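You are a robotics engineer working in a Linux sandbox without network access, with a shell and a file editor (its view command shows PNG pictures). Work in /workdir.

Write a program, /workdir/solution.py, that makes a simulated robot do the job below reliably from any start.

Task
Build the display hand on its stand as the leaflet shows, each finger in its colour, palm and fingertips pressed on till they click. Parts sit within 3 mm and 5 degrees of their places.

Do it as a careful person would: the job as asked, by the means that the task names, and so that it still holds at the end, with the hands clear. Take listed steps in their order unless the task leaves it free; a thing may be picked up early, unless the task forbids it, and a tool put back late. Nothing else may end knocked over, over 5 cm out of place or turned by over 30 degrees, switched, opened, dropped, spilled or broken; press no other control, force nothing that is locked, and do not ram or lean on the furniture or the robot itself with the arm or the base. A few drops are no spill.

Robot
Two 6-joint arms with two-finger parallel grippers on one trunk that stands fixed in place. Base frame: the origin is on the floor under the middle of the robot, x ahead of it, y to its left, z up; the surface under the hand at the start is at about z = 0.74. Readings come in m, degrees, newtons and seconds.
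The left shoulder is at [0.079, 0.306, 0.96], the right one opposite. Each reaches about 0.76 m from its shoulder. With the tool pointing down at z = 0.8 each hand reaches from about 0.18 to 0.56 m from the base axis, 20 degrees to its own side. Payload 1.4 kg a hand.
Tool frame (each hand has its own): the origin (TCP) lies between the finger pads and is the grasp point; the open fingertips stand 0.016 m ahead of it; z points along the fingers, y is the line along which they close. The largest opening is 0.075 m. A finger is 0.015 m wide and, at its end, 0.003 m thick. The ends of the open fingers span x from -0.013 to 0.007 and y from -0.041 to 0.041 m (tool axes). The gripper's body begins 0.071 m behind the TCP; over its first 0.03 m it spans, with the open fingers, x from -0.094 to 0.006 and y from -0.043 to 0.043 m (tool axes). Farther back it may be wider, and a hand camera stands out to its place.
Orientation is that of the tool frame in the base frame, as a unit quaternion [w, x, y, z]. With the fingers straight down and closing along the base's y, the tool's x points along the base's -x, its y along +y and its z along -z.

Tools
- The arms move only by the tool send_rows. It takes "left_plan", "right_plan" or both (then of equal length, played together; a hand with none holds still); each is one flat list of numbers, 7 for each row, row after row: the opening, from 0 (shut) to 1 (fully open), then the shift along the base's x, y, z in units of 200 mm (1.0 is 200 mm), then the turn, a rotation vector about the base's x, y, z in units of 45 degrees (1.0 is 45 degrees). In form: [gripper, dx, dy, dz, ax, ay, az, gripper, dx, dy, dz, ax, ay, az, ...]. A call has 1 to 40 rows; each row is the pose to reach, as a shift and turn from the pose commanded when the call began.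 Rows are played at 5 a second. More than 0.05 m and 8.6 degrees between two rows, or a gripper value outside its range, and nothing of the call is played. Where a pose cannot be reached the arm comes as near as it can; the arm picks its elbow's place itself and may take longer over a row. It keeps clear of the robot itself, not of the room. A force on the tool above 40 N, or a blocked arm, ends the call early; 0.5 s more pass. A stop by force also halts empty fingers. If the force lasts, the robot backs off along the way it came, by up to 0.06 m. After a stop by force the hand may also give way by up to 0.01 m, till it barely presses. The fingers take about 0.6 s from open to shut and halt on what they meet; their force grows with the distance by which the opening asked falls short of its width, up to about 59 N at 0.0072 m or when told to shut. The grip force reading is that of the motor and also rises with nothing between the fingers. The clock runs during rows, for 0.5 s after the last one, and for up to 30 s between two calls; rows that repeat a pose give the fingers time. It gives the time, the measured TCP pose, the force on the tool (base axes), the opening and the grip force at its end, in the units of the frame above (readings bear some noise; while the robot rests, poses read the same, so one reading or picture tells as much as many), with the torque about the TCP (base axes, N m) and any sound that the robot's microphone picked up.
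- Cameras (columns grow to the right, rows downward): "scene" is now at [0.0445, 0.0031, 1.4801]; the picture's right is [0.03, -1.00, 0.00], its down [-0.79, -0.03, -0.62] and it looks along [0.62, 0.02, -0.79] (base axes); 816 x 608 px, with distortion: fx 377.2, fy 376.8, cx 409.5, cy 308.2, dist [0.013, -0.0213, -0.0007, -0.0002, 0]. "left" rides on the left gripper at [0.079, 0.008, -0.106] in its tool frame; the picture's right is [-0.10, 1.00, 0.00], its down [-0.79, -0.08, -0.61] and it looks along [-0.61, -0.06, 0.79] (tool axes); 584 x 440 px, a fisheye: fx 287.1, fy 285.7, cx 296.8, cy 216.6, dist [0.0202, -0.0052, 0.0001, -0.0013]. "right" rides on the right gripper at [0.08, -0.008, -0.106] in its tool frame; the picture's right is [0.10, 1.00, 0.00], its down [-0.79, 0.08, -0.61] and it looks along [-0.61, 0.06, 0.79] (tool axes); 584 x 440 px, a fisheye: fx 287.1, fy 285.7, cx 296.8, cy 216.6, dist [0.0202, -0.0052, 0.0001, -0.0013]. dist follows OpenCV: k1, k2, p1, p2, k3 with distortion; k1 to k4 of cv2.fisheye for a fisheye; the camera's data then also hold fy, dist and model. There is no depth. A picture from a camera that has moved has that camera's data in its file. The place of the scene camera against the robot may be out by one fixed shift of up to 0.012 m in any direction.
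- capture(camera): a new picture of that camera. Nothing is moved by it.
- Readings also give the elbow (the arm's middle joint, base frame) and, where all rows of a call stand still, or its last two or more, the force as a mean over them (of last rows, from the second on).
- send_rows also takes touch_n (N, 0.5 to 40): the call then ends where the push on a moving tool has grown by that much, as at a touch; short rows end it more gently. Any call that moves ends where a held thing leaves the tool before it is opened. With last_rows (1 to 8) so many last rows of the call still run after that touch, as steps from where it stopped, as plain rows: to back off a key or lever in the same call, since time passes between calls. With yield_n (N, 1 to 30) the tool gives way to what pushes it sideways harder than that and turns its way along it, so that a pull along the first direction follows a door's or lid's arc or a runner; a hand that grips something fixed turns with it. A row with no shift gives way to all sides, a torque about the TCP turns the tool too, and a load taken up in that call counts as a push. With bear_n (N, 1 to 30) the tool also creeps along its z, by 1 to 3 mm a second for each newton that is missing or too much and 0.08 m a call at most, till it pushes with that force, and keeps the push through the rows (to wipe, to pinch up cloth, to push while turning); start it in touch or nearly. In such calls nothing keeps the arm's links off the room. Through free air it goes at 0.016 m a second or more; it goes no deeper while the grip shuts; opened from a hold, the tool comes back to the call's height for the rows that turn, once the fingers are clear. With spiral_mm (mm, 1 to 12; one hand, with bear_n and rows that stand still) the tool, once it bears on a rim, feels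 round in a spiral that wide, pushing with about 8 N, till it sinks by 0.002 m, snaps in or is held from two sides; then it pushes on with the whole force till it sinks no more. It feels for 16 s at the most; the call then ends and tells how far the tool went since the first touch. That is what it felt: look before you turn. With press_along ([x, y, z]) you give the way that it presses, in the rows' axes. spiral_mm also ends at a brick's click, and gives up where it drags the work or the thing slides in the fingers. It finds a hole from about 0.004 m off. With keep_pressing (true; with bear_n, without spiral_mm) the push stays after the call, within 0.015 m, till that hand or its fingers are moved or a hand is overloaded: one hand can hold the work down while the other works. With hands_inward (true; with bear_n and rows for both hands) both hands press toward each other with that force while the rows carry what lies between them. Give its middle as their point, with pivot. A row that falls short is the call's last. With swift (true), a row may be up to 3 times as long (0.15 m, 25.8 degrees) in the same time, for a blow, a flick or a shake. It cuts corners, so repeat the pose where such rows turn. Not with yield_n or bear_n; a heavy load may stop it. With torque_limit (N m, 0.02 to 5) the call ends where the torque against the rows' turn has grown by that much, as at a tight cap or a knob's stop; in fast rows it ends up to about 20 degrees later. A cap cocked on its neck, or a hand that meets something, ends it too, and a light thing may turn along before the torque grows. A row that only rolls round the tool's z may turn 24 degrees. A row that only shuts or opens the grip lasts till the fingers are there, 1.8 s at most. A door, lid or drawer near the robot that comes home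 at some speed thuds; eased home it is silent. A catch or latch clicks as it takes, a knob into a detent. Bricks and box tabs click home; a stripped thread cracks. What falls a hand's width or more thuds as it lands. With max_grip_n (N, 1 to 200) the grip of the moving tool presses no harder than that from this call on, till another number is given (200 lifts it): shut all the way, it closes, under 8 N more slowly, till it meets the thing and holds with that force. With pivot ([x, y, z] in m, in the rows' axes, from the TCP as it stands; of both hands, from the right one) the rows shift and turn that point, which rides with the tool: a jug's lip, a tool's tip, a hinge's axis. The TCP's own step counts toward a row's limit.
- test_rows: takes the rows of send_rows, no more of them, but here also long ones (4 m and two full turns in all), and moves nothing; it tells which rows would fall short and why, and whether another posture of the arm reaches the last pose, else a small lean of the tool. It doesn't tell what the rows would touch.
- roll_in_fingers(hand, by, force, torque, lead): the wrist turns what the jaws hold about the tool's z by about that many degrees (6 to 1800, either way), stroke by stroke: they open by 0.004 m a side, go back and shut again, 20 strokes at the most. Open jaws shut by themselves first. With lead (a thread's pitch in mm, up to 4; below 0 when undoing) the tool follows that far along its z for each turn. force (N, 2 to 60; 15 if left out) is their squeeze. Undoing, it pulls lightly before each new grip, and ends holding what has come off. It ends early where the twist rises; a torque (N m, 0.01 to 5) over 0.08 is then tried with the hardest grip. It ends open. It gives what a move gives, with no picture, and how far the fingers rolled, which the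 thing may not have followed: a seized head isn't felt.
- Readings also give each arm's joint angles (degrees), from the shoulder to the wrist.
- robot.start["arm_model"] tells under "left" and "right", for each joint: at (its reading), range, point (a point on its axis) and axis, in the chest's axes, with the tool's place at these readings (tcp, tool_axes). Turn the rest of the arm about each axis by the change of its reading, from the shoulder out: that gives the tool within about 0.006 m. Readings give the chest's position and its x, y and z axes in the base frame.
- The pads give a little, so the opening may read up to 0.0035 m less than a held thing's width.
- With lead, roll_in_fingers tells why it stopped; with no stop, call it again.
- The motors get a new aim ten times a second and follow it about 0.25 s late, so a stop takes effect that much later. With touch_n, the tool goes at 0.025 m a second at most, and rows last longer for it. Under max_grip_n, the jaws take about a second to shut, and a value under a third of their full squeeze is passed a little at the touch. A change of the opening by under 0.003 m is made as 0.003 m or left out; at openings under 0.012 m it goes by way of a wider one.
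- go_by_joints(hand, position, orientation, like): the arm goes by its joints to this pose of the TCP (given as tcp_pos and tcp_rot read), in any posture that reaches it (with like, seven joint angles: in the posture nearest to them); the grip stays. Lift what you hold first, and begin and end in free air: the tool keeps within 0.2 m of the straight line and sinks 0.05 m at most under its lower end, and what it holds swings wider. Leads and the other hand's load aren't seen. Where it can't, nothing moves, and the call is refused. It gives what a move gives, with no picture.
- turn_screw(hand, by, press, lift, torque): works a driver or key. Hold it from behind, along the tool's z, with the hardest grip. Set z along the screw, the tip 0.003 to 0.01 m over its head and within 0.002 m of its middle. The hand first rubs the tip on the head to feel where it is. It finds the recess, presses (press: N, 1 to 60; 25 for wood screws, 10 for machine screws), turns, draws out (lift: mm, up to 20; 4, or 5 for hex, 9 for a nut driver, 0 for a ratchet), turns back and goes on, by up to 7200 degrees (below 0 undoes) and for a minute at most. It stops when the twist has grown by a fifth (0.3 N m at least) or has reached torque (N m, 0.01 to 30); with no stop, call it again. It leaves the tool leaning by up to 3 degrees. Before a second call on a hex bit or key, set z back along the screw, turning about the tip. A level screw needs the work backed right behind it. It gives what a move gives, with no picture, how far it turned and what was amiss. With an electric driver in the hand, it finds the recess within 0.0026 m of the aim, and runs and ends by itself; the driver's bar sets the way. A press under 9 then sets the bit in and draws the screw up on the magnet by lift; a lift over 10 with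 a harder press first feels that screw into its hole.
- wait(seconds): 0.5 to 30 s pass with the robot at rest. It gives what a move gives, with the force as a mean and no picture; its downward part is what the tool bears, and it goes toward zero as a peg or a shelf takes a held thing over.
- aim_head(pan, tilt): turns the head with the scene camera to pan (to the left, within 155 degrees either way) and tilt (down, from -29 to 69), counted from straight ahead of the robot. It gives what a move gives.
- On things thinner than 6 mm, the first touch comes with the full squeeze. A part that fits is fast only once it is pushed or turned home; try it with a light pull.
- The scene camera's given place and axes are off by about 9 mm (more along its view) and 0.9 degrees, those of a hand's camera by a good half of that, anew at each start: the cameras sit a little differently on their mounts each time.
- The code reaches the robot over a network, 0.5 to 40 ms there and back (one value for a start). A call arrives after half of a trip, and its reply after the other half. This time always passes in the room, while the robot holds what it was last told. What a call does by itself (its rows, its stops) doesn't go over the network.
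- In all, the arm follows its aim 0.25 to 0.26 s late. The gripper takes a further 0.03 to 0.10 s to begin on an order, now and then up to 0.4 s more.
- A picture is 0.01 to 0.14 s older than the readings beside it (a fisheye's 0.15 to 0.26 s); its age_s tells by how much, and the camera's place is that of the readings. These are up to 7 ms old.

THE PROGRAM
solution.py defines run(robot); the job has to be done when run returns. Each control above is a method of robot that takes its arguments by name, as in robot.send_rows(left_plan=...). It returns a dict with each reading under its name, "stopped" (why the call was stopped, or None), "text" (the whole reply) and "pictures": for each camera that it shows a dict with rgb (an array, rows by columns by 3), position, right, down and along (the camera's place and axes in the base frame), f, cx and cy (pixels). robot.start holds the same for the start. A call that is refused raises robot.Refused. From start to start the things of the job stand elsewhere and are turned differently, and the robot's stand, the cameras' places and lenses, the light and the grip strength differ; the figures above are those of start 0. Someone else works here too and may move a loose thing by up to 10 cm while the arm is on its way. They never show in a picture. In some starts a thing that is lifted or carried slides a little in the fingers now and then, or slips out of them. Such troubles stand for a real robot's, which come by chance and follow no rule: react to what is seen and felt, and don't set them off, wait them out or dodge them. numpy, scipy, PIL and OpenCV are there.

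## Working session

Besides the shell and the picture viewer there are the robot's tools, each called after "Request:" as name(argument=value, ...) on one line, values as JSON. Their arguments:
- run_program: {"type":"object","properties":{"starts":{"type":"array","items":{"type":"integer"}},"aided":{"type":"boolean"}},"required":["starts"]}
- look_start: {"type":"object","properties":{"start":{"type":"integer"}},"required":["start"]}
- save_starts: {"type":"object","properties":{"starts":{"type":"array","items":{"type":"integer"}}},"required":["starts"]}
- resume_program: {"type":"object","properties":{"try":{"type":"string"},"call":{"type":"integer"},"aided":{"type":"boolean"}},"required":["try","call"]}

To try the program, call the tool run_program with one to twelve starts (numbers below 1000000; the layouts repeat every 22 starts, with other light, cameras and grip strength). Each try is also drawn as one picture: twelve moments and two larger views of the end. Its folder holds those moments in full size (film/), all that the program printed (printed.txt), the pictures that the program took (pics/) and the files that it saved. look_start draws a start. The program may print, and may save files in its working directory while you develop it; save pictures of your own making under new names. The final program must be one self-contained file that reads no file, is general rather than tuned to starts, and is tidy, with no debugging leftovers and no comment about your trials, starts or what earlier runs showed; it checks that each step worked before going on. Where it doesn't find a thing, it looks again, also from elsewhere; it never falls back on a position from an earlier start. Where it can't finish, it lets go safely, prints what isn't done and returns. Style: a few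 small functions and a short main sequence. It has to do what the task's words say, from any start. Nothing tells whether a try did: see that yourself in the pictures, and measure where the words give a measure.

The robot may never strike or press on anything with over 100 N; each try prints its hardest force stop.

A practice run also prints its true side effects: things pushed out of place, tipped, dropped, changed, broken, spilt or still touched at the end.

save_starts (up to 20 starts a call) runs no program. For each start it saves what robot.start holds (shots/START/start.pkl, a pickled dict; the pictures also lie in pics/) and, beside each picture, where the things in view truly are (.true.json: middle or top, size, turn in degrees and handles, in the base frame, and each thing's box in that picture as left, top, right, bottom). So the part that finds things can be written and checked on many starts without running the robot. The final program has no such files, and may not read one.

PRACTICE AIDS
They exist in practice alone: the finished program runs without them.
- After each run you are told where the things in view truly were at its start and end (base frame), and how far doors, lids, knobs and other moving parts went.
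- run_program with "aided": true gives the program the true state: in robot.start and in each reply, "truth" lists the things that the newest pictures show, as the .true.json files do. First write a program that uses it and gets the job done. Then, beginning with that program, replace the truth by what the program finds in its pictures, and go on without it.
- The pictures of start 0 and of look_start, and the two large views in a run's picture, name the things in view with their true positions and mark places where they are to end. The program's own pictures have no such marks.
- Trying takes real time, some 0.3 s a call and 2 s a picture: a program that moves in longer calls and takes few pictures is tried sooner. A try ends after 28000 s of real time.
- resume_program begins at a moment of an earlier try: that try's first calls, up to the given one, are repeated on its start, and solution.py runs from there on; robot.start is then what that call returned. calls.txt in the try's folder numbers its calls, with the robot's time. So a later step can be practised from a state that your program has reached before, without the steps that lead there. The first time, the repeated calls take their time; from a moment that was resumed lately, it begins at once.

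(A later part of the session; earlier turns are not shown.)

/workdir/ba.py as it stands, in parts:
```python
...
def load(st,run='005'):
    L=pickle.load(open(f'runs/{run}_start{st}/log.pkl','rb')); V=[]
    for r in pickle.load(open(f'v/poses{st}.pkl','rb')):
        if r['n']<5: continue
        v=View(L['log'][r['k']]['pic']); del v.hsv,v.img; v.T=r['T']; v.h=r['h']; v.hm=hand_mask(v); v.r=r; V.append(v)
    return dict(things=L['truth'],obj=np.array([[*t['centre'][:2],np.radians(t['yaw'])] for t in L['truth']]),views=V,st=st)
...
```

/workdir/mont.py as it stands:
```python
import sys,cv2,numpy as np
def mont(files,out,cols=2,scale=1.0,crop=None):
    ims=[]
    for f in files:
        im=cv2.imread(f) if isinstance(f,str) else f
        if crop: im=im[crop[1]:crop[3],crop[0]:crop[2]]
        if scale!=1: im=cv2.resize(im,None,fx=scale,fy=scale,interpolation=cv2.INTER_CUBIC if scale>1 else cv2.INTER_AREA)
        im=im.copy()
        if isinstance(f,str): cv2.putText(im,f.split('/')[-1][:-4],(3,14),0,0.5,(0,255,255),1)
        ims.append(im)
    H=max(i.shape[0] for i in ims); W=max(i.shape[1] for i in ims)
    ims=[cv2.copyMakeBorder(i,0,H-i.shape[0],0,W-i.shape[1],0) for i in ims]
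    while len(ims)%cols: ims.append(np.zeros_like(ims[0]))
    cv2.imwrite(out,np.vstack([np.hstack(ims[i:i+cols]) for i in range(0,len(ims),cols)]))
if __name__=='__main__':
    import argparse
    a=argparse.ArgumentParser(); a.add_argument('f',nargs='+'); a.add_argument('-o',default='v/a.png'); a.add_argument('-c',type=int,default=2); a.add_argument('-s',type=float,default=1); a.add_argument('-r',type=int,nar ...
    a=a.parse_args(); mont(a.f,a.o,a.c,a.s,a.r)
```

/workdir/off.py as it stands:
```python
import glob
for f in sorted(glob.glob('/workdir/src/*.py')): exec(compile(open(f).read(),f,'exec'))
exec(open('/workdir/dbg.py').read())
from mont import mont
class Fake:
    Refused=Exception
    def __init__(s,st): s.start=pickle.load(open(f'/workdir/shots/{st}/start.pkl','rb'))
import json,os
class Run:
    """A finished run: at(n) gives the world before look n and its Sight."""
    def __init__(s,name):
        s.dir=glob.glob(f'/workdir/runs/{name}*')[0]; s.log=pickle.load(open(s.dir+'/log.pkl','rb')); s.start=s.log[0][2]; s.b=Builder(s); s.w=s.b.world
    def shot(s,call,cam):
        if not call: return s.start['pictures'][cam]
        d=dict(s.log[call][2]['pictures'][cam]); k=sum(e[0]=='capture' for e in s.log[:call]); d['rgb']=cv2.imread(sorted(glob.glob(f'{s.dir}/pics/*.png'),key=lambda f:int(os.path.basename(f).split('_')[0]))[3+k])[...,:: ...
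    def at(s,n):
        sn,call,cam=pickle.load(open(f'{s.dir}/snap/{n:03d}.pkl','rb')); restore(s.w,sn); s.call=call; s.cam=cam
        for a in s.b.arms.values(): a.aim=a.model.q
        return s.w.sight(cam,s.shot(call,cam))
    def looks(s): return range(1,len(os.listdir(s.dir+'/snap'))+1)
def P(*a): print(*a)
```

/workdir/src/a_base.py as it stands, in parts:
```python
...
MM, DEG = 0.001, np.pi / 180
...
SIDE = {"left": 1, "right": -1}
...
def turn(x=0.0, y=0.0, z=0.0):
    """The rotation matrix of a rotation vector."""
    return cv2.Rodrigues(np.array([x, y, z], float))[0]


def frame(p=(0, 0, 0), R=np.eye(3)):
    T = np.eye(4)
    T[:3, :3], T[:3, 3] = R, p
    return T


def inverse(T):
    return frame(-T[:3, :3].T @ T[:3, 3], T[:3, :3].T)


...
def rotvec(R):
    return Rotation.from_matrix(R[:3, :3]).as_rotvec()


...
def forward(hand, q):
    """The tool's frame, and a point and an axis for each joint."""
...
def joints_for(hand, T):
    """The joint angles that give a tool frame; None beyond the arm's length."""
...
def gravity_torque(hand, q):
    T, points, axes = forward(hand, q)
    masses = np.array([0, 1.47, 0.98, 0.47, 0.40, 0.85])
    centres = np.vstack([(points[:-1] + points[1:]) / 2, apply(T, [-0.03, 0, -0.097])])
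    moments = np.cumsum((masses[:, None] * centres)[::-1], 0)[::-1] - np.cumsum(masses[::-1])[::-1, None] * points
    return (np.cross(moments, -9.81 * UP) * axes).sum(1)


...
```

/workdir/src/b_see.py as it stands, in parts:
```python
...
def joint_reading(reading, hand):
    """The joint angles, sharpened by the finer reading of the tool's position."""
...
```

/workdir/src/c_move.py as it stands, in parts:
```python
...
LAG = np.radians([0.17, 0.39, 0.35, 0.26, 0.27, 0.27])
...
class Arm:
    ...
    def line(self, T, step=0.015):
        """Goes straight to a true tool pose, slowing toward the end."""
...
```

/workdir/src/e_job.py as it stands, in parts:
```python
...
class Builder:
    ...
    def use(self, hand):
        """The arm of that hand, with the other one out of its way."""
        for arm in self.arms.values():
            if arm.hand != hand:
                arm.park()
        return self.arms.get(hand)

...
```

```bash
cd /workdir && export OMP_NUM_THREADS=1; cat > t58.py <<'E'
from off import *
out={}
for d in sorted(glob.glob(f'runs/{sys.argv[1]}*')):
    log=pickle.load(open(d+'/log.pkl','rb'))
    for h in SIDE:
        q=joint_reading(log[0][2],h); cmd=forward(h,q)[0]; rec=[]
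        for k,(n,kw,r) in enumerate(log):
            if n!='send_rows' or h+'_plan' not in kw: continue
            rows=np.reshape(kw[h+'_plan'],(-1,7)); Ts=[frame(cmd[:3,3]+row[1:4]*.2,turn(*row[4:]*45*DEG)@cmd[:3,:3]) for row in rows]
            before=joints_for(h,cmd); q0=q; q=joint_reading(r,h); aims=[joints_for(h,T) for T in Ts]; cmd=Ts[-1]
            if r['stopped'] or 'short' in r['text'] or 'out of reach' in r['text']: cmd=forward(h,q)[0]; continue
            if before is None or any(a is None for a in aims): continue
            free=k+1<len(log) and log[k+1][0]=='capture'
            rec.append((k,len(rows),free,q0,q,before,np.array(aims)))
        out[d,h]=rec
        L=[]
        for j in range(6):
            g=[]
            for k,n,free,q0,q,b,A in rec:
                if n>=4 and free and abs(q-q0)[j]>2*DEG and (np.sign(np.diff(np.r_[b[j],A[:-1,j]]))[-3:]==np.sign(q-q0)[j]).all(): g.append(np.sign(q-q0)[j]*(A[-1]-q)[j]/DEG)
            L.append('%5.2f±%.2f'%(np.median(g),1.48*np.median(abs(g-np.median(g)))) if len(g)>3 else '    -     ')
        print(d[5:].ljust(12),h[0],*L)
pickle.dump(out,open('gaps2.pkl','wb'))
E
python3 t58.py 034
```

```text
034_start0   l -0.02±0.16  0.42±0.15  0.23±0.29  0.15±0.25  0.29±0.15  0.20±0.17
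034_start0   r  0.09±0.13  0.50±0.21  0.21±0.49  0.16±0.28  0.20±0.09  0.15±0.12
034_start16  l  0.08±0.23  0.19±0.33  0.31±0.61  0.33±0.45  0.18±0.26  0.32±0.47
034_start16  r  0.04±0.36  0.07±1.73  0.06±1.20  0.12±1.02  0.22±0.23  0.31±0.62
034_start19  l  0.15±0.21  0.39±0.24  0.23±0.41  0.35±0.32  0.21±0.17  0.18±0.15
034_start19  r  0.10±0.11  0.36±0.17  0.28±0.28  0.21±0.27  0.28±0.26  0.27±0.17
034_start24  l  0.09±0.26  0.36±0.26  0.23±0.28  0.08±0.30  0.23±0.15  0.26±0.29
034_start24  r  0.04±0.23  0.21±0.27  0.15±0.54  0.43±0.36  0.18±0.14  0.09±0.27
034_start26  l  0.24±0.37  0.46±0.38  0.20±0.71  0.22±0.49  0.23±0.24  0.21±0.32
034_start26  r  0.03±0.25  0.47±0.28  0.20±0.68  0.21±0.46  0.02±0.10  0.20±0.25
034_start28  l  0.09±0.19  0.40±0.26  0.26±0.32  0.22±0.21  0.04±0.07  0.22±0.23
034_start28  r  0.09±0.13  0.41±0.21  0.21±0.47  0.09±0.31  0.23±0.17  0.33±0.20
034_start29  l  0.20±0.06  0.43±0.26  0.21±0.33  0.20±0.34  0.18±0.18  0.19±0.16
034_start29  r  0.11±0.15  0.32±0.32  0.26±0.34  0.23±0.29  0.21±0.05  0.16±0.26
034_start30  l  0.12±0.16  0.40±0.22  0.20±0.44  0.18±0.35  0.31±0.17  0.15±0.26
034_start30  r  0.12±0.13  0.39±0.20  0.17±0.38  0.14±0.28  0.19±0.11  0.36±0.19
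034_start32  l  0.07±0.12  0.34±0.29  0.25±0.46  0.17±0.40  0.24±0.15  0.32±0.25
034_start32  r  0.21±0.14  0.26±0.29  0.12±0.48  0.27±0.30  0.09±0.15  0.10±0.19
034_start33  l  0.09±0.15  0.50±0.38  0.16±0.59  0.21±0.58  0.08±0.19  0.24±0.25
034_start33  r  0.09±0.22  0.05±0.51  0.50±0.69 -0.02±0.69  0.12±0.20  0.27±0.16
034_start42  l  0.13±0.21  0.50±0.18  0.18±0.20  0.22±0.28  0.23±0.10  0.28±0.15
034_start42  r  0.20±0.19  0.26±0.19  0.28±0.24  0.27±0.12  0.19±0.12  0.14±0.31
034_start5   l  0.14±0.20  0.37±0.22  0.31±0.33  0.29±0.39  0.20±0.24  0.14±0.12
034_start5   r  0.12±0.21  0.32±0.19  0.18±0.17  0.08±0.16  0.17±0.13  0.21±0.14
```

```bash
cd /workdir && export OMP_NUM_THREADS=1; cat > t59.py <<'E'
from off import *
import matplotlib; matplotlib.use('Agg'); import matplotlib.pyplot as plt
out=pickle.load(open('gaps2.pkl','rb'))
keys=[k for k in out if any(k[0].endswith(s) for s in ('start16','start33','start42'))]
fig,ax=plt.subplots(len(keys),4,figsize=(16,2.1*len(keys)))
for i,(d,h) in enumerate(keys):
    for c,j in enumerate((1,2,3,5)):
        R=[(gravity_torque(h,q)[j],(A[-1]-q)[j]/DEG,np.sign((A[-1]-A[-3])[j]),abs(A[-1]-A[-3])[j]/DEG) for k,n,free,q0,q,b,A in out[d,h] if n>=4 and free and abs(q-q0)[j]>1*DEG]
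        R=np.array(R); ax[i,c].scatter(R[:,0],R[:,1],c=np.where(R[:,2]>0,'r','b'),s=3+8*R[:,3]); ax[i,c].set_title(f'{d[5:]} {h} j{j+1}',fontsize=8); ax[i,c].grid()
plt.tight_layout(); plt.savefig('v/a.png',dpi=85)
E
python3 t59.py
```

```text
Traceback (most recent call last):
  File "/workdir/t59.py", line 2, in <module>
    import matplotlib; matplotlib.use('Agg'); import matplotlib.pyplot as plt
    ^^^^^^^^^^^^^^^^^
ModuleNotFoundError: No module named 'matplotlib'
```

```bash
cd /workdir && export OMP_NUM_THREADS=1; cat > plot.py <<'E'
import cv2,numpy as np
def scatter(x,y,c,title,ylim=None,size=(380,200),r=None):
    W,H=size; im=np.full((H,W,3),255,np.uint8); x=np.array(x,float); y=np.array(y,float)
    x0,x1=x.min()-1e-6,x.max()+1e-6; y0,y1=ylim or (y.min(),y.max())
    P=lambda a,b:(int(20+(a-x0)/(x1-x0)*(W-30)),int(H-10-(b-y0)/(y1-y0)*(H-25)))
    for v in np.arange(np.ceil(y0),y1+1e-9,max(1,round((y1-y0)/6))): cv2.line(im,P(x0,v),P(x1,v),(120,)*3 if v==0 else (215,)*3); cv2.putText(im,'%g'%v,(0,P(x0,v)[1]+3),0,.3,(0,0,0))
    for i,(a,b,k) in enumerate(zip(x,y,c)): cv2.circle(im,P(a,np.clip(b,y0,y1)),2 if r is None else int(r[i]),(0,0,255) if k>0 else (255,0,0),-1)
    cv2.putText(im,title+' x %.2f..%.2f'%(x0,x1),(22,10),0,.38,(0,0,0)); return im
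def grid(ims,C,f='v/a.png'): cv2.imwrite(f,np.vstack([np.hstack(ims[i:i+C]) for i in range(0,len(ims),C)]))
E
cat > t59.py <<'E'
from off import *
from plot import *
out=pickle.load(open('gaps2.pkl','rb'))
keys=[k for k in out if any(k[0].endswith(s) for s in ('start16','start33'))]; ims=[]
for i,(d,h) in enumerate(keys):
    for c,j in enumerate((1,2,3,5)):
        R=[(gravity_torque(h,q)[j],(A[-1]-q)[j]/DEG,np.sign((A[-1]-A[-3])[j]),abs(A[-1]-A[-3])[j]/DEG) for k,n,free,q0,q,b,A in out[d,h] if n>=4 and free and abs(q-q0)[j]>1*DEG]
        R=np.array(R); ims.append(scatter(R[:,0],R[:,1],R[:,2],f'{d[9:]} {h} j{j+1}',(-3,3),r=np.clip(1+R[:,3],1,5)))
grid(ims,4)
E
python3 t59.py
```

```text
(no output)
```

View /workdir/v/a.png

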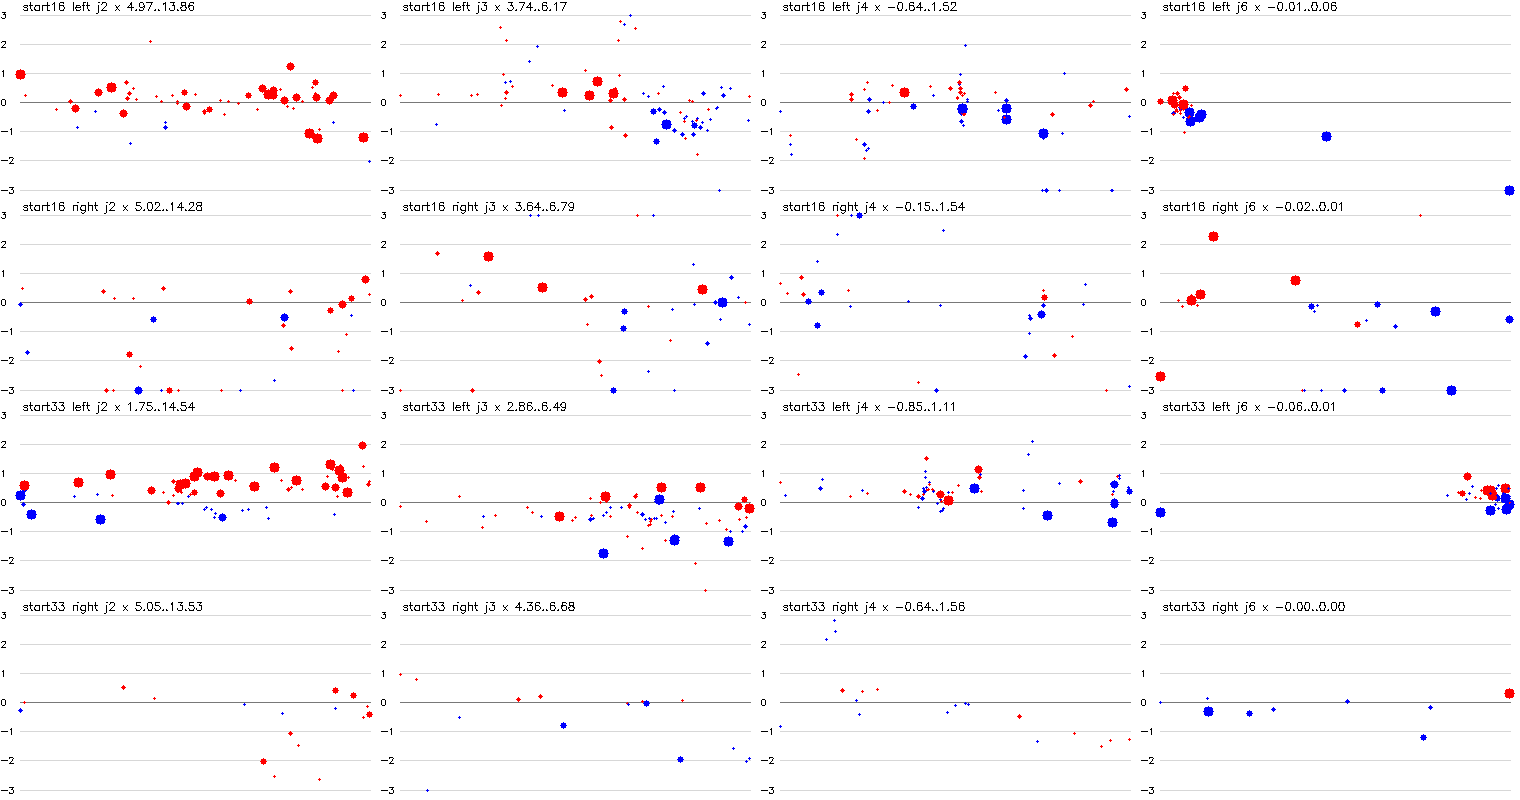

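```bash
cd /workdir && export OMP_NUM_THREADS=1; cat > t60.py <<'E'
from off import *
out=pickle.load(open('gaps2.pkl','rb')); rec=next(v for k,v in out.items() if k[0].endswith(sys.argv[1]) and k[1]==sys.argv[2])
for k,n,free,q0,q,b,A in rec:
    if int(sys.argv[3])<=k<=int(sys.argv[4]): print(k,n,'daim',(A[-1]-b)/DEG,'dq',(q-q0)/DEG,'gap',(A[-1]-q)/DEG,'dp',(forward(sys.argv[2],q)[0]-forward(sys.argv[2],A[-1])[0])[:3,3]/MM)
E
python3 t60.py start16 left 411 434;  python3 t60.py start16 right 346 392
```

```text
413 19 daim [-79.41  73.8  -61.13   7.46  -0.99   3.52] dq [-79.24  74.58 -64.19   9.14  -0.79   3.4 ] gap [ 0.12 -1.21  2.53 -1.58 -0.6  -0.24] dp [ 0.98 -2.67  0.77]
415 6 daim [ 0.58  2.74  6.35 -8.38 -0.09 -0.57] dq [ 0.52  2.8   6.1  -8.3  -0.01 -0.2 ] gap [ 0.18 -1.27  2.79 -1.66 -0.68 -0.61] dp [ 2.35 -3.14  1.08]
417 2 daim [-0.08  0.4  -3.32  2.35  0.23  1.52] dq [ 0.01  0.68 -3.21  2.31 -0.    1.1 ] gap [ 0.08 -1.54  2.67 -1.62 -0.45 -0.2 ] dp [ 0.73 -1.91 -1.51]
418 2 daim [-0.04  2.25 -0.78  0.51  0.15 -0.79] dq [-0.06  1.48 -0.91  0.4  -0.01 -0.3 ] gap [ 0.1  -0.78  2.8  -1.51 -0.29 -0.69] dp [ 4.52 -1.51  4.94]
419 2 daim [-0.05  0.25 -0.78  0.44  0.08 -0.39] dq [-0.05  0.38 -0.81  0.52  0.02 -0.2 ] gap [ 0.11 -0.9   2.84 -1.6  -0.23 -0.88] dp [ 3.82 -1.15  4.14]
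420 2 daim [-0.05  0.29 -0.78  0.47  0.06 -0.13] dq [ 0.    0.66 -1.29  0.84 -0.   -0.  ] gap [ 0.05 -1.27  3.35 -1.97 -0.17 -1.01] dp [ 3.32 -0.42  3.31]
421 2 daim [-0.03  0.43 -0.97  0.61  0.03 -0.21] dq [-0.06 -0.03  0.   -0.07 -0.12 -0.6 ] gap [ 0.08 -0.81  2.38 -1.29 -0.02 -0.62] dp [ 3.1  -0.51  3.03]
422 2 daim [0. 0. 0. 0. 0. 0.] dq [ 0.01 -0.    0.    0.   -0.    0.  ] gap [ 0.07 -0.81  2.38 -1.29 -0.02 -0.62] dp [ 3.1  -0.42  3.03]
423 6 daim [ 0.01 -0.92 -8.16  9.42  0.01  0.01] dq [ 0.05  0.19 -8.46  9.41  0.32 -0.2 ] gap [ 0.03 -1.92  2.68 -1.27 -0.33 -0.41] dp [ 0.14 -0.9  -4.73]
425 2 daim [-0.32 -6.01  9.62 -6.2  -0.52  0.77] dq [-0.18 -5.83  9.56 -5.56 -0.11  0.5 ] gap [-0.12 -2.1   2.74 -1.92 -0.74 -0.15] dp [-1.74 -0.95 -5.31]
427 5 daim [-0.09  3.07  5.47 -7.63 -0.01 -0.49] dq [-0.08  2.06  6.08 -8.1  -0.21 -0.1 ] gap [-0.13 -1.08  2.14 -1.45 -0.54 -0.54] dp [ 0.87 -0.16  0.1 ]
429 2 daim [ 0.04  0.23 -2.5   1.4   0.18  1.23] dq [-0.01  0.5  -2.57  1.34  0.    0.9 ] gap [-0.08 -1.35  2.21 -1.39 -0.36 -0.21] dp [ 0.31 -0.27 -1.83]
430 2 daim [ 0.02  1.57 -0.44  0.25  0.11  0.07] dq [ 0.05  1.16 -0.83  0.39  0.12  0.2 ] gap [-0.1  -0.94  2.59 -1.53 -0.37 -0.34] dp [ 3.02 -0.2   2.91]
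431 2 daim [ 0.03  0.2  -0.57  0.29  0.11 -0.19] dq [-0.03  0.01 -0.   -0.01 -0.03  0.01] gap [-0.04 -0.75  2.02 -1.23 -0.24 -0.53] dp [ 2.15 -0.08  2.18]
432 2 daim [ 0.02  0.12 -0.34  0.18  0.07 -0.19] dq [ 0.01  0.41 -0.8   0.59 -0.    0.  ] gap [-0.03 -1.04  2.48 -1.64 -0.17 -0.72] dp [1.63 0.22 1.82]
433 2 daim [ 0.    0.24 -0.51  0.33  0.03 -0.17] dq [-0.04  0.5  -0.98  0.63 -0.09 -0.4 ] gap [ 0.01 -1.31  2.95 -1.94 -0.05 -0.49] dp [1.58 0.04 1.59]
434 2 daim [0. 0. 0. 0. 0. 0.] dq [0. 0. 0. 0. 0. 0.] gap [ 0.01 -1.31  2.95 -1.94 -0.05 -0.49] dp [1.58 0.04 1.59]
346 14 daim [ 77.03  29.71  19.45 -31.99  -9.05  99.18] dq [ 77.06  29.38  21.77 -38.7  -11.43  99.21] gap [ 1.3  -1.79 -4.5   7.61  3.22  2.28] dp [ -5.23   0.73 -20.07]
348 5 daim [-0.57  6.29  2.97 -7.71  0.79 -0.81] dq [-0.43  6.68  2.17 -7.44  0.3  -0.31] gap [ 1.16 -2.19 -3.71  7.35  3.71  1.78] dp [ -5.2    3.09 -17.08]
350 2 daim [ 0.13 -1.26  0.35 -0.15 -1.42  2.05] dq [-0.01 -0.07 -0.11  0.19 -1.09  1.4 ] gap [ 1.3  -3.37 -3.24  7.01  3.38  2.42] dp [ -6.95   1.24 -22.75]
351 2 daim [-0.34  0.28 -0.19 -0.29 -0.12 -1.65] dq [-0.19 -0.01  0.04 -0.14 -0.   -1.19] gap [ 1.16 -3.09 -3.48  6.86  3.26  1.96] dp [ -8.19   1.7  -22.13]
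352 2 daim [-0.22  0.13  0.47 -1.07 -0.1   0.04] dq [-0.22  0.12  0.08 -1.35 -0.29 -0.11] gap [ 1.15 -3.07 -3.08  7.15  3.45  2.11] dp [ -4.57   2.31 -20.09]
353 2 daim [-0.12  0.02  0.52 -0.52 -0.08 -3.41] dq [-0.24  0.2   0.26 -0.23 -0.22 -3.5 ] gap [ 1.28 -3.26 -2.83  6.85  3.59  2.2 ] dp [ -4.52   1.93 -20.1 ]
354 2 daim [-1.09  0.07  0.33 -0.24 -2.77 -0.11] dq [-1.05  0.18 -0.    0.11 -2.28 -0.  ] gap [ 1.24 -3.37 -2.5   6.51  3.11  2.09] dp [ -3.71   0.79 -20.  ]
355 2 daim [0. 0. 0. 0. 0. 0.] dq [-0.   -0.    0.27 -0.52 -0.2   0.  ] gap [ 1.24 -3.37 -2.77  7.03  3.31  2.09] dp [ -3.74   1.28 -20.29]
356 5 daim [-0.01 -6.72 -2.57  9.22  0.01 -0.01] dq [-0.03 -7.09 -1.09  8.9  -0.03 -0.1 ] gap [ 1.27 -3.   -4.24  7.35  3.34  2.18] dp [ -7.74   1.3  -24.93]
357 24 daim [ 29.19   3.17 -15.73 -73.37 -20.87 -90.3 ] dq [ 31.01   0.19 -18.3  -62.79 -17.26 -91.21] gap [-0.56 -0.02 -1.67 -3.24 -0.27  3.09] dp [ -6.65  -0.43 -25.1 ]
358 7 daim [ 2.37 10.19 -1.32 -5.95 -2.19 -7.29] dq [ 2.51 10.12 -1.7  -6.3  -1.8  -7.6 ] gap [-0.7   0.05 -1.29 -2.89 -0.66  3.4 ] dp [ -6.59  -0.03 -19.48]
360 3 daim [  1.51  -0.43  -2.03   8.02   2.73 -12.93] dq [  1.65   0.07  -1.93   7.08   3.39 -12.  ] gap [-0.84 -0.45 -1.39 -1.96 -1.32  2.47] dp [ -6.77   0.01 -22.1 ]
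363 2 daim [ 0.22 -0.24  0.57 -0.49  2.24 -0.95] dq [ 0.22 -0.   -0.    0.24  2.17 -1.19] gap [-0.84 -0.69 -0.82 -2.68 -1.25  2.71] dp [ -5.89   0.55 -23.02]
366 2 daim [ 0.25 -0.1   0.31 -1.25  0.3   1.14] dq [ 0.3  -0.01  0.41 -1.43  0.52  0.89] gap [-0.9  -0.78 -0.92 -2.5  -1.47  2.96] dp [ -5.47   0.63 -24.04]
367 2 daim [ 0.25 -0.94  1.69 -0.27  1.65 -0.31] dq [ 0.25 -0.51  1.48 -0.27  1.49  0.  ] gap [-0.89 -1.21 -0.71 -2.5  -1.31  2.65] dp [ -5.56   1.11 -26.87]
368 2 daim [ 1.07  0.14  0.11 -0.11 -0.3  -6.43] dq [ 1.18 -0.14  0.16 -0.01  0.22 -6.31] gap [-1.   -0.94 -0.76 -2.61 -1.84  2.52] dp [ -5.39   0.85 -24.93]
369 3 daim [ 0.07  0.05 -0.04  0.21 -0.46 -8.4 ] dq [ 0.25 -0.03  0.27 -0.31  0.39 -7.8 ] gap [-1.18 -0.86 -1.07 -2.08 -2.68  1.92] dp [ -5.41   0.88 -24.67]
370 2 daim [ 0.16 -0.88  0.14  1.8  -0.05 -4.38] dq [ 0.17 -0.7   0.35  0.82 -0.1  -4.6 ] gap [-1.19 -1.04 -1.28 -1.1  -2.63  2.14] dp [ -5.1    1.21 -24.21]
373 2 daim [ 0.18 -0.46  0.26  0.66  0.03 -1.39] dq [ 0.32 -0.53  0.22  0.6   0.49 -1.2 ] gap [-1.32 -0.97 -1.24 -1.04 -3.09  1.95] dp [ -4.91   1.58 -23.07]
374 2 daim [ 0.24 -0.02  0.27 -0.4   1.66 -0.73] dq [ 0.17  0.05  0.37 -0.11  1.42 -0.9 ] gap [-1.26 -1.05 -1.34 -1.34 -2.86  2.12] dp [ -5.61   0.8  -25.65]
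375 2 daim [ 0.22  0.08  0.23 -1.52  0.16 -0.05] dq [ 0.18 -0.02  0.19 -0.91  0.1  -0.1 ] gap [-1.22 -0.95 -1.3  -1.95 -2.8   2.17] dp [ -5.81   0.33 -26.74]
376 2 daim [ 0.17 -0.01  0.21  0.04 -0.   -1.84] dq [ 0.32  0.    0.28 -0.41  0.5  -1.4 ] gap [-1.37 -0.96 -1.36 -1.5  -3.3   1.73] dp [ -5.72   0.85 -25.78]
377 2 daim [ 0.18 -0.09  1.36  0.02  0.04 -3.25] dq [ 0.1   0.03  1.25 -0.38 -0.   -3.1 ] gap [-1.29 -1.08 -1.25 -1.1  -3.27  1.57] dp [ -4.91   0.54 -24.48]
378 2 daim [ 0.19  0.86  0.34 -0.31  0.18  0.09] dq [ 0.21  0.13  0.29 -0.41  0.19 -0.1 ] gap [-1.31 -0.36 -1.2  -1.   -3.28  1.76] dp [ -4.94   0.58 -16.3 ]
379 17 daim [ 0.5  -0.09  1.56  1.84  0.56  0.29] dq [ 0.54  0.04  0.78 -0.8   1.1  -0.3 ] gap [-1.35 -0.48 -0.42  1.64 -3.81  2.35] dp [ 1.3   3.46 -1.03]
380 12 daim [-3.17  1.87 -4.13  0.49 -5.08 26.71] dq [-3.62  1.32 -4.49  2.9  -6.59 25.6 ] gap [-0.9   0.07 -0.06 -0.78 -2.3   3.46] dp [ 0.89  2.03 -2.74]
381 16 daim [-0.03 -0.27 -0.18  0.45  0.01 -0.  ] dq [-0.05  0.03 -0.21  0.3  -0.58 -0.  ] gap [-0.89 -0.24 -0.03 -0.63 -1.71  3.47] dp [-0.22  2.91 -4.89]
382 4 daim [-0.82 -2.16 -4.8   3.49 -1.03  0.07] dq [-0.71 -1.33 -3.7   5.29 -1.3   0.3 ] gap [-1.   -1.06 -1.13 -2.44 -1.44  3.24] dp [ -6.22   1.52 -28.11]
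383 3 daim [ 0.02  2.03  1.97 -3.03  0.02  0.  ] dq [ 0.1   1.26  1.42 -2.69  0.09  0.1 ] gap [-1.08 -0.29 -0.58 -2.77 -1.5   3.13] dp [ -6.2    2.42 -17.29]
386 2 daim [ 0.31 -0.27  0.18 -1.14  2.76 -1.36] dq [ 0.21 -0.03  0.38 -1.    2.59 -0.8 ] gap [-0.98 -0.53 -0.78 -2.91 -1.33  2.57] dp [ -6.88   1.48 -22.02]
389 2 daim [ 0.28 -0.19  0.33 -0.23 -0.75  0.05] dq [ 0.24 -0.03  0.33 -0.19 -0.1  -0.2 ] gap [-0.94 -0.69 -0.78 -2.95 -1.98  2.82] dp [ -4.79   0.1  -23.85]
392 2 daim [ 0.26  0.97  0.49 -0.21  0.49 -0.14] dq [ 0.1   0.49  0.21 -0.4  -0.1   0.  ] gap [-0.77 -0.21 -0.5  -2.76 -1.39  2.68] dp [ -4.55   0.15 -16.05]
```

```bash
cd /workdir && export OMP_NUM_THREADS=1; cat > t61.py <<'E'
from off import *
out=pickle.load(open('gaps2.pkl','rb')); S={}
for (d,h),rec in out.items():
    seq=[]
    for k,n,free,q0,q,b,A in rec:
        if n<3 or not free: continue
        path=np.vstack([b,A]); D=np.diff(path,axis=0); sg=np.zeros(6)
        for x in D: sg=np.where(abs(x)>.05*DEG,np.sign(x),sg)
        res=(forward(h,q+LAG*sg)[0]-forward(h,A[-1])[0])[:3,3]/MM
        dist=np.linalg.norm((forward(h,q)[0]-forward(h,q0)[0])[:3,3]); down=(forward(h,q)[0]-forward(h,q0)[0])[2,3]<0
        seq.append((res,dist<.06 and down,k))
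    S[d,h]=seq
    R=np.array([s[0] for s in seq]); print(d[9:].ljust(8),h[0],len(R),'first',np.median(R[:6],0),'last',np.median(R[-6:],0))
for gt,gl in [(0,0),(.1,.1),(.2,.2),(.3,.3),(.5,.5),(.7,.7),(1,1),(.3,.6),(.15,.5),(.5,.3)]:
    E=[]
    for seq in S.values():
        m=np.zeros(3)
        for res,line,k in seq:
            e=res-m
            if line: E.append(e)
            m=m+(gl if line else gt)*e if np.linalg.norm(e)<12 else m+.8*e
    E=np.array(E); N=np.linalg.norm(E,axis=1); print(gt,gl,len(E),'pct',np.percentile(N,[50,75,90,97]),'bias',np.median(E,0),'z',np.percentile(E[:,2],[3,10,90,97]))
E
python3 t61.py
```

```text
start0   l 40 first [-1.1  -0.16 -0.66] last [-0.75 -0.26 -1.06]
start0   r 60 first [-0.65  0.62 -0.72] last [-1.05 -1.2  -0.92]
start16  l 77 first [-0.82 -0.19 -0.94] last [-4.65 -1.32 -3.32]
start16  r 39 first [-0.69  0.89 -0.67] last [ -5.53   4.25 -21.71]
start19  l 64 first [-1.4  -0.22 -0.21] last [ 0.22 -0.74  0.54]
start19  r 38 first [-0.77  0.59 -0.57] last [ 0.13 -0.16  1.01]
start24  l 63 first [-1.13 -0.55 -0.39] last [-0.6   0.52  0.58]
start24  r 39 first [-0.26  1.22 -1.05] last [ 0.13 -0.1  -0.41]
start26  l 65 first [-0.82  0.89 -1.7 ] last [-1.16 -0.64  0.03]
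start26  r 50 first [-1.63  0.25 -0.44] last [0.25 0.47 0.18]
start28  l 62 first [-0.96 -0.35 -0.69] last [-1.63 -0.16 -0.14]
start28  r 30 first [-0.31  0.81 -1.29] last [-0.8   0.95 -1.17]
start29  l 48 first [-1.19 -0.3   0.02] last [-0.45  0.14 -0.58]
start29  r 54 first [-1.67  0.44 -1.25] last [-0.88  0.   -1.08]
start30  l 40 first [-0.56 -0.43 -0.81] last [-0.87 -0.08 -0.46]
start30  r 50 first [-0.14 -0.58 -0.77] last [ 0.39 -0.47 -0.35]
start32  l 64 first [-0.27 -0.38 -0.01] last [-0.93 -0.38 -0.11]
start32  r 27 first [ 1.27  0.62 -1.8 ] last [ 0.13 -0.2  -1.12]
start33  l 73 first [-0.25 -0.51 -0.69] last [-0.67 -0.35  0.08]
start33  r 25 first [-0.35  0.27 -1.3 ] last [ -4.69  -5.88 -15.95]
start42  l 45 first [-0.59 -0.73 -0.64] last [ 0.36  0.54 -0.72]
start42  r 61 first [-0.51  1.44 -0.9 ] last [ 0.1   0.24 -0.5 ]
start5   l 77 first [-1.32  0.06 -0.47] last [-0.8   0.77 -0.93]
start5   r 25 first [-0.51  0.99 -0.85] last [ 0.5   0.33 -0.08]
0 0 342 pct [2.07 2.88 3.87 7.21] bias [-0.97  0.01 -0.83] z [-4.68 -2.91  0.35  1.85]
0.1 0.1 342 pct [1.53 2.21 3.56 6.09] bias [-0.27 -0.04 -0.37] z [-3.94 -2.43  0.98  2.05]
0.2 0.2 342 pct [1.63 2.3  3.62 6.08] bias [-0.26 -0.04 -0.38] z [-3.91 -2.46  1.07  2.02]
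0.3 0.3 342 pct [1.7  2.41 3.67 5.87] bias [-0.3  -0.01 -0.41] z [-4.02 -2.45  1.06  2.03]
0.5 0.5 342 pct [1.95 2.83 3.92 5.96] bias [-0.3   0.02 -0.51] z [-4.51 -2.76  1.04  1.94]
0.7 0.7 342 pct [2.24 3.33 4.5  6.2 ] bias [-0.31  0.06 -0.59] z [-4.91 -3.16  1.07  2.22]
1 1 342 pct [2.79 3.98 5.54 7.29] bias [-0.36  0.17 -0.82] z [-6.05 -3.86  1.28  2.96]
0.3 0.6 342 pct [1.73 2.46 3.66 5.56] bias [-0.28 -0.03 -0.29] z [-4.11 -2.43  1.23  2.13]
0.15 0.5 342 pct [1.68 2.27 3.55 5.66] bias [-0.18 -0.07 -0.19] z [-3.83 -2.4   1.37  2.37]
0.5 0.3 342 pct [1.94 2.85 3.91 5.99] bias [-0.33 -0.   -0.56] z [-4.64 -2.76  0.97  1.9 ]
```

```bash
cd /workdir && export OMP_NUM_THREADS=1; cat > t62.py <<'E'
from off import *
out=pickle.load(open('gaps2.pkl','rb'))
for name,h in (('start16','right'),('start33','right')):
    (d,_),rec=next((k,v) for k,v in out.items() if k[0].endswith(name) and k[1]==h); log=pickle.load(open(d+'/log.pkl','rb')); last=None
    for i,(k,n,free,q0,q,b,A) in enumerate(rec):
        res=(forward(h,q)[0]-forward(h,A[-1])[0])[:3,3]/MM
        if free and np.linalg.norm(res)>12: break
        if free: last=i
    for k,n,free,q0,q,b,A in rec[last:i+1][-9:]: print(k,n,free,q/DEG,(forward(h,q)[0]-forward(h,A[-1])[0])[:3,3]/MM,[l for l in log[k][2]['text'].split('\n') if not l.startswith(('t:','left_','right_','chest','head'))])
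E
python3 t62.py
```

```text
76 18 True [50.24 47.48 48.48 29.89 19.09 22.  ] [-2.63 -1.26 -5.43] ["right joints allow a turn about the tool's z of: [90.0, -140.0]"]
78 2 True [49.99 47.37 52.58 26.29 19.   21.4 ] [ -4.06  -0.81 -17.59] ["right joints allow a turn about the tool's z of: [90.0, -140.0]"]
82 23 True [57.78 55.11 32.56 52.04  4.1   5.3 ] [-4.18 -2.79 -6.45] ["right joints allow a turn about the tool's z of: [110.0, -120.0]"]
84 2 True [57.63 51.32 43.47 45.35  3.99  5.7 ] [ -3.26  -3.82 -15.05] ["right joints allow a turn about the tool's z of: [110.0, -120.0]"]
```

```bash
cd /workdir && export OMP_NUM_THREADS=1; python3 t60.py start16 right 70 82; python3 t60.py start33 right 76 90; cat > t63.py <<'E'
from off import *
r=Run(sys.argv[1]); h=sys.argv[2]
for n in map(int,sys.argv[3:]):
    k,kw,x=r.log[n]; print(n,np.reshape(kw[h+'_plan'],(-1,7))[-4:]*(1,200,200,200,45,45,45)); print(x['text'][:120])
E
python3 t63.py 034_start16 right 76 78
```

```text
71 5 daim [ 0.45  1.29  8.39 -9.83 -0.1   0.1 ] dq [ 0.29  1.8   7.66 -9.13 -0.09  0.1 ] gap [ 0.13  0.28 -0.   -0.08 -0.12 -0.11] dp [ 0.65 -1.64  2.93]
73 2 daim [-0.05 -0.11  0.   -0.59  0.05  0.05] dq [ 0.03  0.04 -0.05 -0.47  0.09  0.  ] gap [ 0.05  0.13  0.05 -0.2  -0.16 -0.07] dp [ 0.1  -1.03  1.16]
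74 2 daim [0. 0. 0. 0. 0. 0.] dq [ 0.01 -0.06  0.14 -0.03 -0.    0.  ] gap [ 0.04  0.19 -0.09 -0.16 -0.16 -0.07] dp [-0.23 -1.04  0.93]
75 6 daim [-0.09 -1.   -9.6   8.99 -0.04 -0.04] dq [-0.26 -0.93 -8.86  9.45 -0.19 -0.1 ] gap [ 0.22  0.12 -0.83 -0.62 -0.01 -0.01] dp [-2.88 -3.62 -6.9 ]
76 18 daim [32.9  -9.81  5.49  7.97 27.61 24.58] dq [33.17 -9.41  4.5   8.51 27.38 24.71] gap [-0.05 -0.29  0.16 -1.16  0.21 -0.13] dp [-2.63 -1.26 -5.43]
78 2 daim [-0.36 -0.93  3.63 -3.58 -0.01 -0.54] dq [-0.25 -0.11  4.09 -3.6  -0.09 -0.6 ] gap [-0.16 -1.11 -0.3  -1.13  0.29 -0.06] dp [ -4.06  -0.81 -17.59]
81 2 daim [ 0.06  1.51 -1.19  0.01 -0.05 -0.72] dq [ 0.08  0.32 -0.67 -0.27  0.01 -0.4 ] gap [-0.18  0.08 -0.82 -0.85  0.23 -0.38] dp [-4.97 -1.43 -7.76]
82 2 daim [ 0.07 -0.24  1.01 -0.11 -0.03 -0.24] dq [ 0.02  0.1   0.87 -0.33 -0.01 -0.3 ] gap [-0.13 -0.26 -0.68 -0.62  0.21 -0.32] dp [-3.8  -1.08 -9.69]
76 22 daim [ 79.93  59.14 -54.42  -5.85 -33.19 -53.35] dq [ 79.39  58.37 -54.33  -6.11 -33.2  -52.8 ] gap [-0.03  0.23 -0.04 -0.08 -0.36 -0.38] dp [-0.35 -0.65  1.5 ]
78 5 daim [ 0.1   0.22 10.37 -9.54 -0.11  0.9 ] dq [ 0.03  0.09 10.3  -9.6  -0.31  0.2 ] gap [ 0.04  0.36  0.04 -0.02 -0.17  0.32] dp [ 1.07 -0.89  3.34]
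80 2 daim [0. 0. 0. 0. 0. 0.] dq [-0.01  0.04  0.03  0.01 -0.09  0.1 ] gap [ 0.05  0.32  0.01 -0.04 -0.07  0.22] dp [ 0.69 -0.69  2.86]
81 6 daim [ -0.03  -0.25 -11.08  10.25  -0.01  -0.02] dq [ -0.03   0.39 -10.02   9.98   0.31   0.2 ] gap [ 0.04 -0.32 -1.05  0.24 -0.39  0.  ] dp [-2.75 -1.69 -8.83]
82 23 daim [ 52.74   1.32 -12.3   -8.62  37.68  57.64] dq [ 52.99   1.4  -13.43  -7.04  37.3   57.5 ] gap [-0.21 -0.4   0.08 -1.34 -0.01  0.14] dp [-4.18 -2.79 -6.45]
84 2 daim [-0.06 -4.35 10.31 -6.29 -0.3   0.31] dq [-0.15 -3.79 10.91 -6.68 -0.12  0.4 ] gap [-0.13 -0.96 -0.51 -0.94 -0.2   0.05] dp [ -3.26  -3.82 -15.05]
87 2 daim [ 0.05  1.37 -0.93  0.06  0.1  -0.02] dq [ 0.09  0.7  -1.15  0.46  0.   -0.  ] gap [-0.16 -0.29 -0.29 -1.35 -0.11  0.03] dp [-4.26 -4.19 -7.74]
88 2 daim [ 0.06 -0.08 -0.   -0.24  0.06 -0.65] dq [-0.05  0.02 -0.1  -0.51  0.01 -0.4 ] gap [-0.05 -0.38 -0.19 -1.07 -0.06 -0.21] dp [-2.83 -3.5  -7.49]
89 2 daim [ 0.02 -0.81  0.73  0.1   0.04  0.09] dq [-0.02 -0.35  0.88 -0.09 -0.02  0.01] gap [-0.01 -0.84 -0.34 -0.88  0.   -0.13] dp [ -2.41  -3.49 -12.65]
90 2 daim [0.   0.14 0.01 0.03 0.02 0.42] dq [ 0.01  0.14 -0.6   0.57 -0.    0.  ] gap [-0.01 -0.84  0.27 -1.42  0.02  0.28] dp [-2.34 -3.82 -9.83]
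76 [[   0.   -206.04  235.28  104.8     8.58    0.93   -3.07]
 [   0.   -203.34  238.52   76.14    6.47    2.59   -3.21]
 [   0.   -201.51  240.71   47.32    4.35    4.25   -3.35]
 [   0.   -201.51  240.71   47.32    4.35    4.25   -3.35]]
t: 125.1
left_tcp_pos: [0.1342, 0.5776, 1.0197]
left_tcp_rot: [0.142, -0.599, 0.781, 0.106]
left_wrist_force: [0.5, 1.0,
78 [[ 0.    3.61 -2.34 -6.14  0.27 -0.76 -0.06]
 [ 0.    3.61 -2.34 -6.14  0.27 -0.76 -0.06]]
t: 126.2
left_tcp_pos: [0.1341, 0.5776, 1.0197]
left_tcp_rot: [0.142, -0.599, 0.781, 0.106]
left_wrist_force: [0.5, 1.1,
```

```bash
cd /workdir && export OMP_NUM_THREADS=1; cat > t62.py <<'E'
from off import *
out=pickle.load(open('gaps2.pkl','rb'))
for name,h in (('start16','right'),('start33','right')):
    (d,_),rec=next((k,v) for k,v in out.items() if k[0].endswith(name) and k[1]==h); log=pickle.load(open(d+'/log.pkl','rb')); last=None
    print([(k,int((forward(h,q)[0]-forward(h,A[-1])[0])[2,3]/MM)) for k,n,free,q0,q,b,A in rec if 88<k<350 and (free or k<110)])
    for k,(n,kw,r) in enumerate(log[:350]):
        if n=='send_rows' and h+'_plan' in kw:
            x=[l for l in r['text'].split('\n') if l and not l.startswith(('t:','left_','right_','chest','head')) and 'joints allow' not in l]
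            if x: print(k,x)
E
python3 t62.py; grep -h '  !' runs/034_start33/out.txt | head
```

```text
[(89, 15), (90, 15), (91, 0), (92, 0), (93, 0), (94, 15), (95, 15), (97, -7), (98, -17), (100, -23), (102, -22), (103, -21), (209, -20), (255, -22), (257, -18), (266, -20), (270, -24), (315, -20), (346, -20), (348, -17)]
96 ['heard: snap', 'stops so far: 1', 'stopped in row 14 (right hand): the arm was blocked; the commanded pose is now the measured one']
97 ['stops so far: 1']
98 ['stops so far: 1']
100 ['stops so far: 1']
102 ['stops so far: 1']
103 ['stops so far: 1']
208 ['stops so far: 1']
209 ['stops so far: 1']
211 ['stops so far: 1']
212 ['stops so far: 1']
255 ['stops so far: 1']
257 ['stops so far: 1']
259 ['stops so far: 1']
260 ['stops so far: 1']
261 ['stops so far: 1']
262 ['stops so far: 1']
263 ['stops so far: 1']
264 ['stops so far: 1']
265 ['stops so far: 1']
266 ['stops so far: 1']
268 ['stops so far: 1']
269 ['stops so far: 1']
270 ['stops so far: 1']
272 ['stops so far: 1']
314 ['stops so far: 1']
315 ['stops so far: 1']
317 ['stops so far: 1']
318 ['stops so far: 1']
346 ['stops so far: 1']
348 ['stops so far: 1']
[(89, -12), (90, -9), (91, -9), (94, -6), (95, -7), (98, 0), (99, 14), (100, -9), (101, -8), (102, 10), (103, 10), (104, 0), (105, 0), (106, 0), (107, 10), (108, 12), (111, -14)]
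109 ['heard: snap', 'stops so far: 1', 'stopped in row 12 (right hand): the arm was blocked; the commanded pose is now the measured one']
110 ['stops so far: 1']
111 ['stops so far: 1']
113 ['stops so far: 1']
114 ['stops so far: 1']
  ! 109 stopped in row 12 (right hand): the arm was blocked; the commanded pose is now the measured one ['heard: snap']
  ! 353 None ['heard: snap']
  ! 388 None ['heard: snap']
  ! 420 None ['heard: snap']
  ! 465 None ['heard: snap']
  ! 515 None ['heard: snap']
```

```bash
cd /workdir && export OMP_NUM_THREADS=1; cat > t64.py <<'E'
from off import *
import re
for d in sorted(glob.glob('runs/03[0-4]*')+glob.glob('runs/029*')):
    if not os.path.exists(d+'/log.pkl'): continue
    log=pickle.load(open(d+'/log.pkl','rb'))
    if 'resum' in d or log[0][2]['t']>1: continue
    for h in SIDE:
        q=joint_reading(log[0][2],h); cmd=forward(h,q)[0]; pend=None; done=False
        for k,(n,kw,r) in enumerate(log):
            if n!='send_rows' or h+'_plan' not in kw or done: continue
            rows=np.reshape(kw[h+'_plan'],(-1,7)); Ts=[frame(cmd[:3,3]+row[1:4]*.2,turn(*row[4:]*45*DEG)@cmd[:3,:3]) for row in rows]
            q=joint_reading(r,h); M=forward(h,q)[0]; cmd=Ts[-1]; dd=lambda A,B:np.r_[(A-B)[:3,3]/MM,rotvec(A@inverse(B))/DEG]
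            if r['stopped']:
                if pend: print('   again'); break
                row=int(re.search(r'row (\d+)',r['stopped']).group(1)); print(d[5:],h,k,r['stopped'][:60],'of',len(rows),'F',r[h+'_wrist_force']); print('   row-meas',dd(Ts[row-1],M)); cmd=M; pend=[]
            elif pend is not None and len(rows)>8 and log[k+1][0]=='capture':
                print('   revealed',k,dd(M,cmd)); done=True
E
python3 t64.py
```

```text
029_start1 left 483 stopped in row 13 (left hand): the arm was blocked; the comm of 24 F [-8.8, 3.6, 5.8]
   row-meas [-189.69   66.47 -180.24   20.29   54.53    5.83]
029_start1 left 492 stopped in row 10 (left hand): the arm was blocked; the comm of 16 F [-0.9, 2.2, 2.5]
   row-meas [ -81.42   42.87 -123.11   17.35   22.78    6.22]
   revealed 562 [  1.43   5.48 -17.16  -1.57   2.54   2.41]
029_start15 right 95 stopped in row 9 (right hand): the arm was blocked; the comm of 17 F [-7.0, -3.1, 7.7]
   row-meas [-127.54  -87.17  -99.09  -21.41   32.24    1.67]
   revealed 124 [-9.49  1.35 -8.93 -0.89  2.4   0.5 ]
029_start16 left 31 stopped in row 2 (left hand): the force on the tool passed i of 2 F [-0.4, -1.3, 1.8]
   row-meas [ 27.43  -9.73 -69.27  -5.05  -7.88  -0.47]
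   revealed 35 [ 7.06 -0.28 -6.07 -1.23 -0.61 -0.58]
029_start16 right 126 stopped in row 15 (right hand): the arm was blocked; the com of 24 F [-5.9, -7.6, 7.3]
   row-meas [ -80.1  -118.25 -261.88  -47.01   33.66   -1.82]
   revealed 150 [  3.67   8.4  -38.59  -5.43   4.96   0.15]
029_start19 left 146 stopped in row 13 (left hand): the arm was blocked; the comm of 24 F [-4.1, 3.2, 4.5]
   row-meas [-157.77   72.32 -184.1    22.97   46.7    -3.71]
   revealed 240 [ -5.43   0.19 -23.07   3.25   4.59  -1.16]
029_start20 left 427 stopped in row 14 (left hand): the arm was blocked; the comm of 24 F [-7.5, 7.2, 3.9]
   row-meas [-101.74  103.61 -191.25   32.1    31.23   -4.48]
029_start20 left 470 stopped in row 11 (left hand): the arm was blocked; the comm of 18 F [-3.0, 3.5, 1.2]
   row-meas [ -70.97   61.02 -146.77   17.95   22.27   -3.03]
   revealed 480 [ -2.    -0.97 -15.93  -1.25   2.34  -1.67]
029_start5 right 110 stopped in row 12 (right hand): the arm was blocked; the com of 21 F [-5.1, -3.1, 2.9]
   row-meas [-100.66  -46.76 -192.29  -19.13   38.75    0.33]
029_start5 right 167 stopped in row 10 (right hand): the arm was blocked (forearm of 10 F [2.5, -1.0, -0.4]
   row-meas [-159.71    6.13 -134.68   17.83   37.65   30.04]
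029_start5 right 181 stopped in row 9 (right hand): the arm was blocked (forearm  of 9 F [-1.3, -1.8, 3.2]
   row-meas [-163.58   -8.11 -141.98   16.48   25.04   26.55]
029_start5 right 195 stopped in row 10 (right hand): the arm was blocked (forearm of 10 F [-2.1, -2.1, 2.9]
   row-meas [-238.84  -79.5  -126.35   25.9     8.06   22.48]
029_start5 right 196 stopped in row 9 (right hand): the arm was blocked (forearm  of 9 F [-0.6, -1.4, 1.2]
   row-meas [ -25.04    8.76 -100.85   -6.28    8.97    0.6 ]
029_start5 right 199 stopped in row 13 (right hand): the arm was blocked (hand on of 24 F [-4.7, -2.8, 5.8]
   row-meas [ -52.76  -12.14 -263.47  -22.84   35.07    5.83]
   revealed 201 [ -3.79   3.46 -26.91   0.97   3.33   0.59]
029_start7 left 404 stopped in row 13 (left hand): the arm was blocked; the comm of 24 F [-15.6, 10.9, 16.7]
   row-meas [-205.32  124.18 -162.57   30.25   50.86    0.68]
029_start7 left 450 stopped in row 10 (left hand): the arm was blocked; the comm of 19 F [-2.8, 3.6, 8.7]
   row-meas [-147.55   88.45 -118.22   21.77   33.53    0.59]
   revealed 502 [ -2.93   0.75 -12.48  -0.66   2.5   -0.17]
034_start16 left 546 stopped in row 12 (left hand): the arm was blocked; the comm of 19 F [-2.7, 1.2, 3.2]
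   row-meas [ -89.39   35.21 -138.19   14.59   31.44    7.98]
034_start16 left 550 stopped in row 11 (left hand): the arm was blocked (hand on  of 17 F [-4.2, 1.2, 4.3]
   row-meas [ -82.78   30.16 -128.63   12.47   30.03    8.84]
034_start16 left 551 stopped in row 11 (left hand): the arm was blocked (hand on  of 20 F [-5.1, 1.9, 2.0]
   row-meas [-127.21   43.52 -163.49   18.88   40.6    10.02]
034_start16 left 552 stopped in row 11 (left hand): the arm was blocked (hand on  of 20 F [-4.9, 1.1, 1.9]
   row-meas [-127.91   43.25 -163.24   19.43   40.36    9.73]
034_start16 left 583 stopped in row 10 (left hand): the arm was blocked (hand on  of 16 F [-1.4, 0.7, 2.5]
   row-meas [ -85.76   31.95 -129.01   13.44   27.29    6.16]
034_start16 left 588 stopped in row 11 (left hand): the arm was blocked (hand on  of 16 F [-3.9, 0.9, 2.5]
   row-meas [ -68.97   25.18 -112.44   10.94   23.96    5.84]
034_start16 left 589 stopped in row 11 (left hand): the arm was blocked (hand on  of 20 F [-3.7, 1.7, 2.7]
   row-meas [-129.55   44.39 -162.23   18.71   39.33    7.68]
034_start16 left 593 stopped in row 11 (left hand): the arm was blocked (hand on  of 17 F [-2.0, 0.3, 3.5]
   row-meas [ -84.28   30.82 -126.91   13.64   26.88    6.46]
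034_start16 left 594 stopped in row 10 (left hand): the arm was blocked (hand on  of 19 F [-4.0, 0.0, 2.2]
   row-meas [-128.06   44.64 -160.41   19.41   37.48    7.48]
034_start16 left 595 stopped in row 10 (left hand): the arm was blocked (hand on  of 19 F [-5.5, 1.3, 4.8]
   row-meas [-128.44   44.86 -161.12   19.53   37.83    7.73]
034_start16 left 715 stopped in row 22 (left hand): the arm was blocked (hand on  of 22 F [0.5, -3.3, 2.1]
   row-meas [-111.81   25.16  -76.36    3.64   42.23   -3.82]
034_start16 left 717 stopped in row 15 (left hand): the held thing left the tool; of 15 F [0.8, -0.7, 0.4]
   row-meas [-21.04  11.26 -12.66   3.71   2.31   2.74]
   revealed 725 [-2.17 -2.21 -0.88 -1.46 -0.74  0.54]
034_start16 right 96 stopped in row 14 (right hand): the arm was blocked; the com of 24 F [-7.6, -9.3, 6.2]
   row-meas [-114.08 -126.74 -202.48  -35.63   33.63    2.45]
   revealed 255 [ -7.01   1.07 -22.52  -3.23   1.11   0.25]
034_start33 right 109 stopped in row 12 (right hand): the arm was blocked; the com of 20 F [-2.6, -1.9, 3.5]
   row-meas [ -67.79 -106.31 -146.87  -29.4    19.34    0.4 ]
   revealed 358 [ -7.47  -5.46 -14.06  -2.01   2.22   0.15]
```

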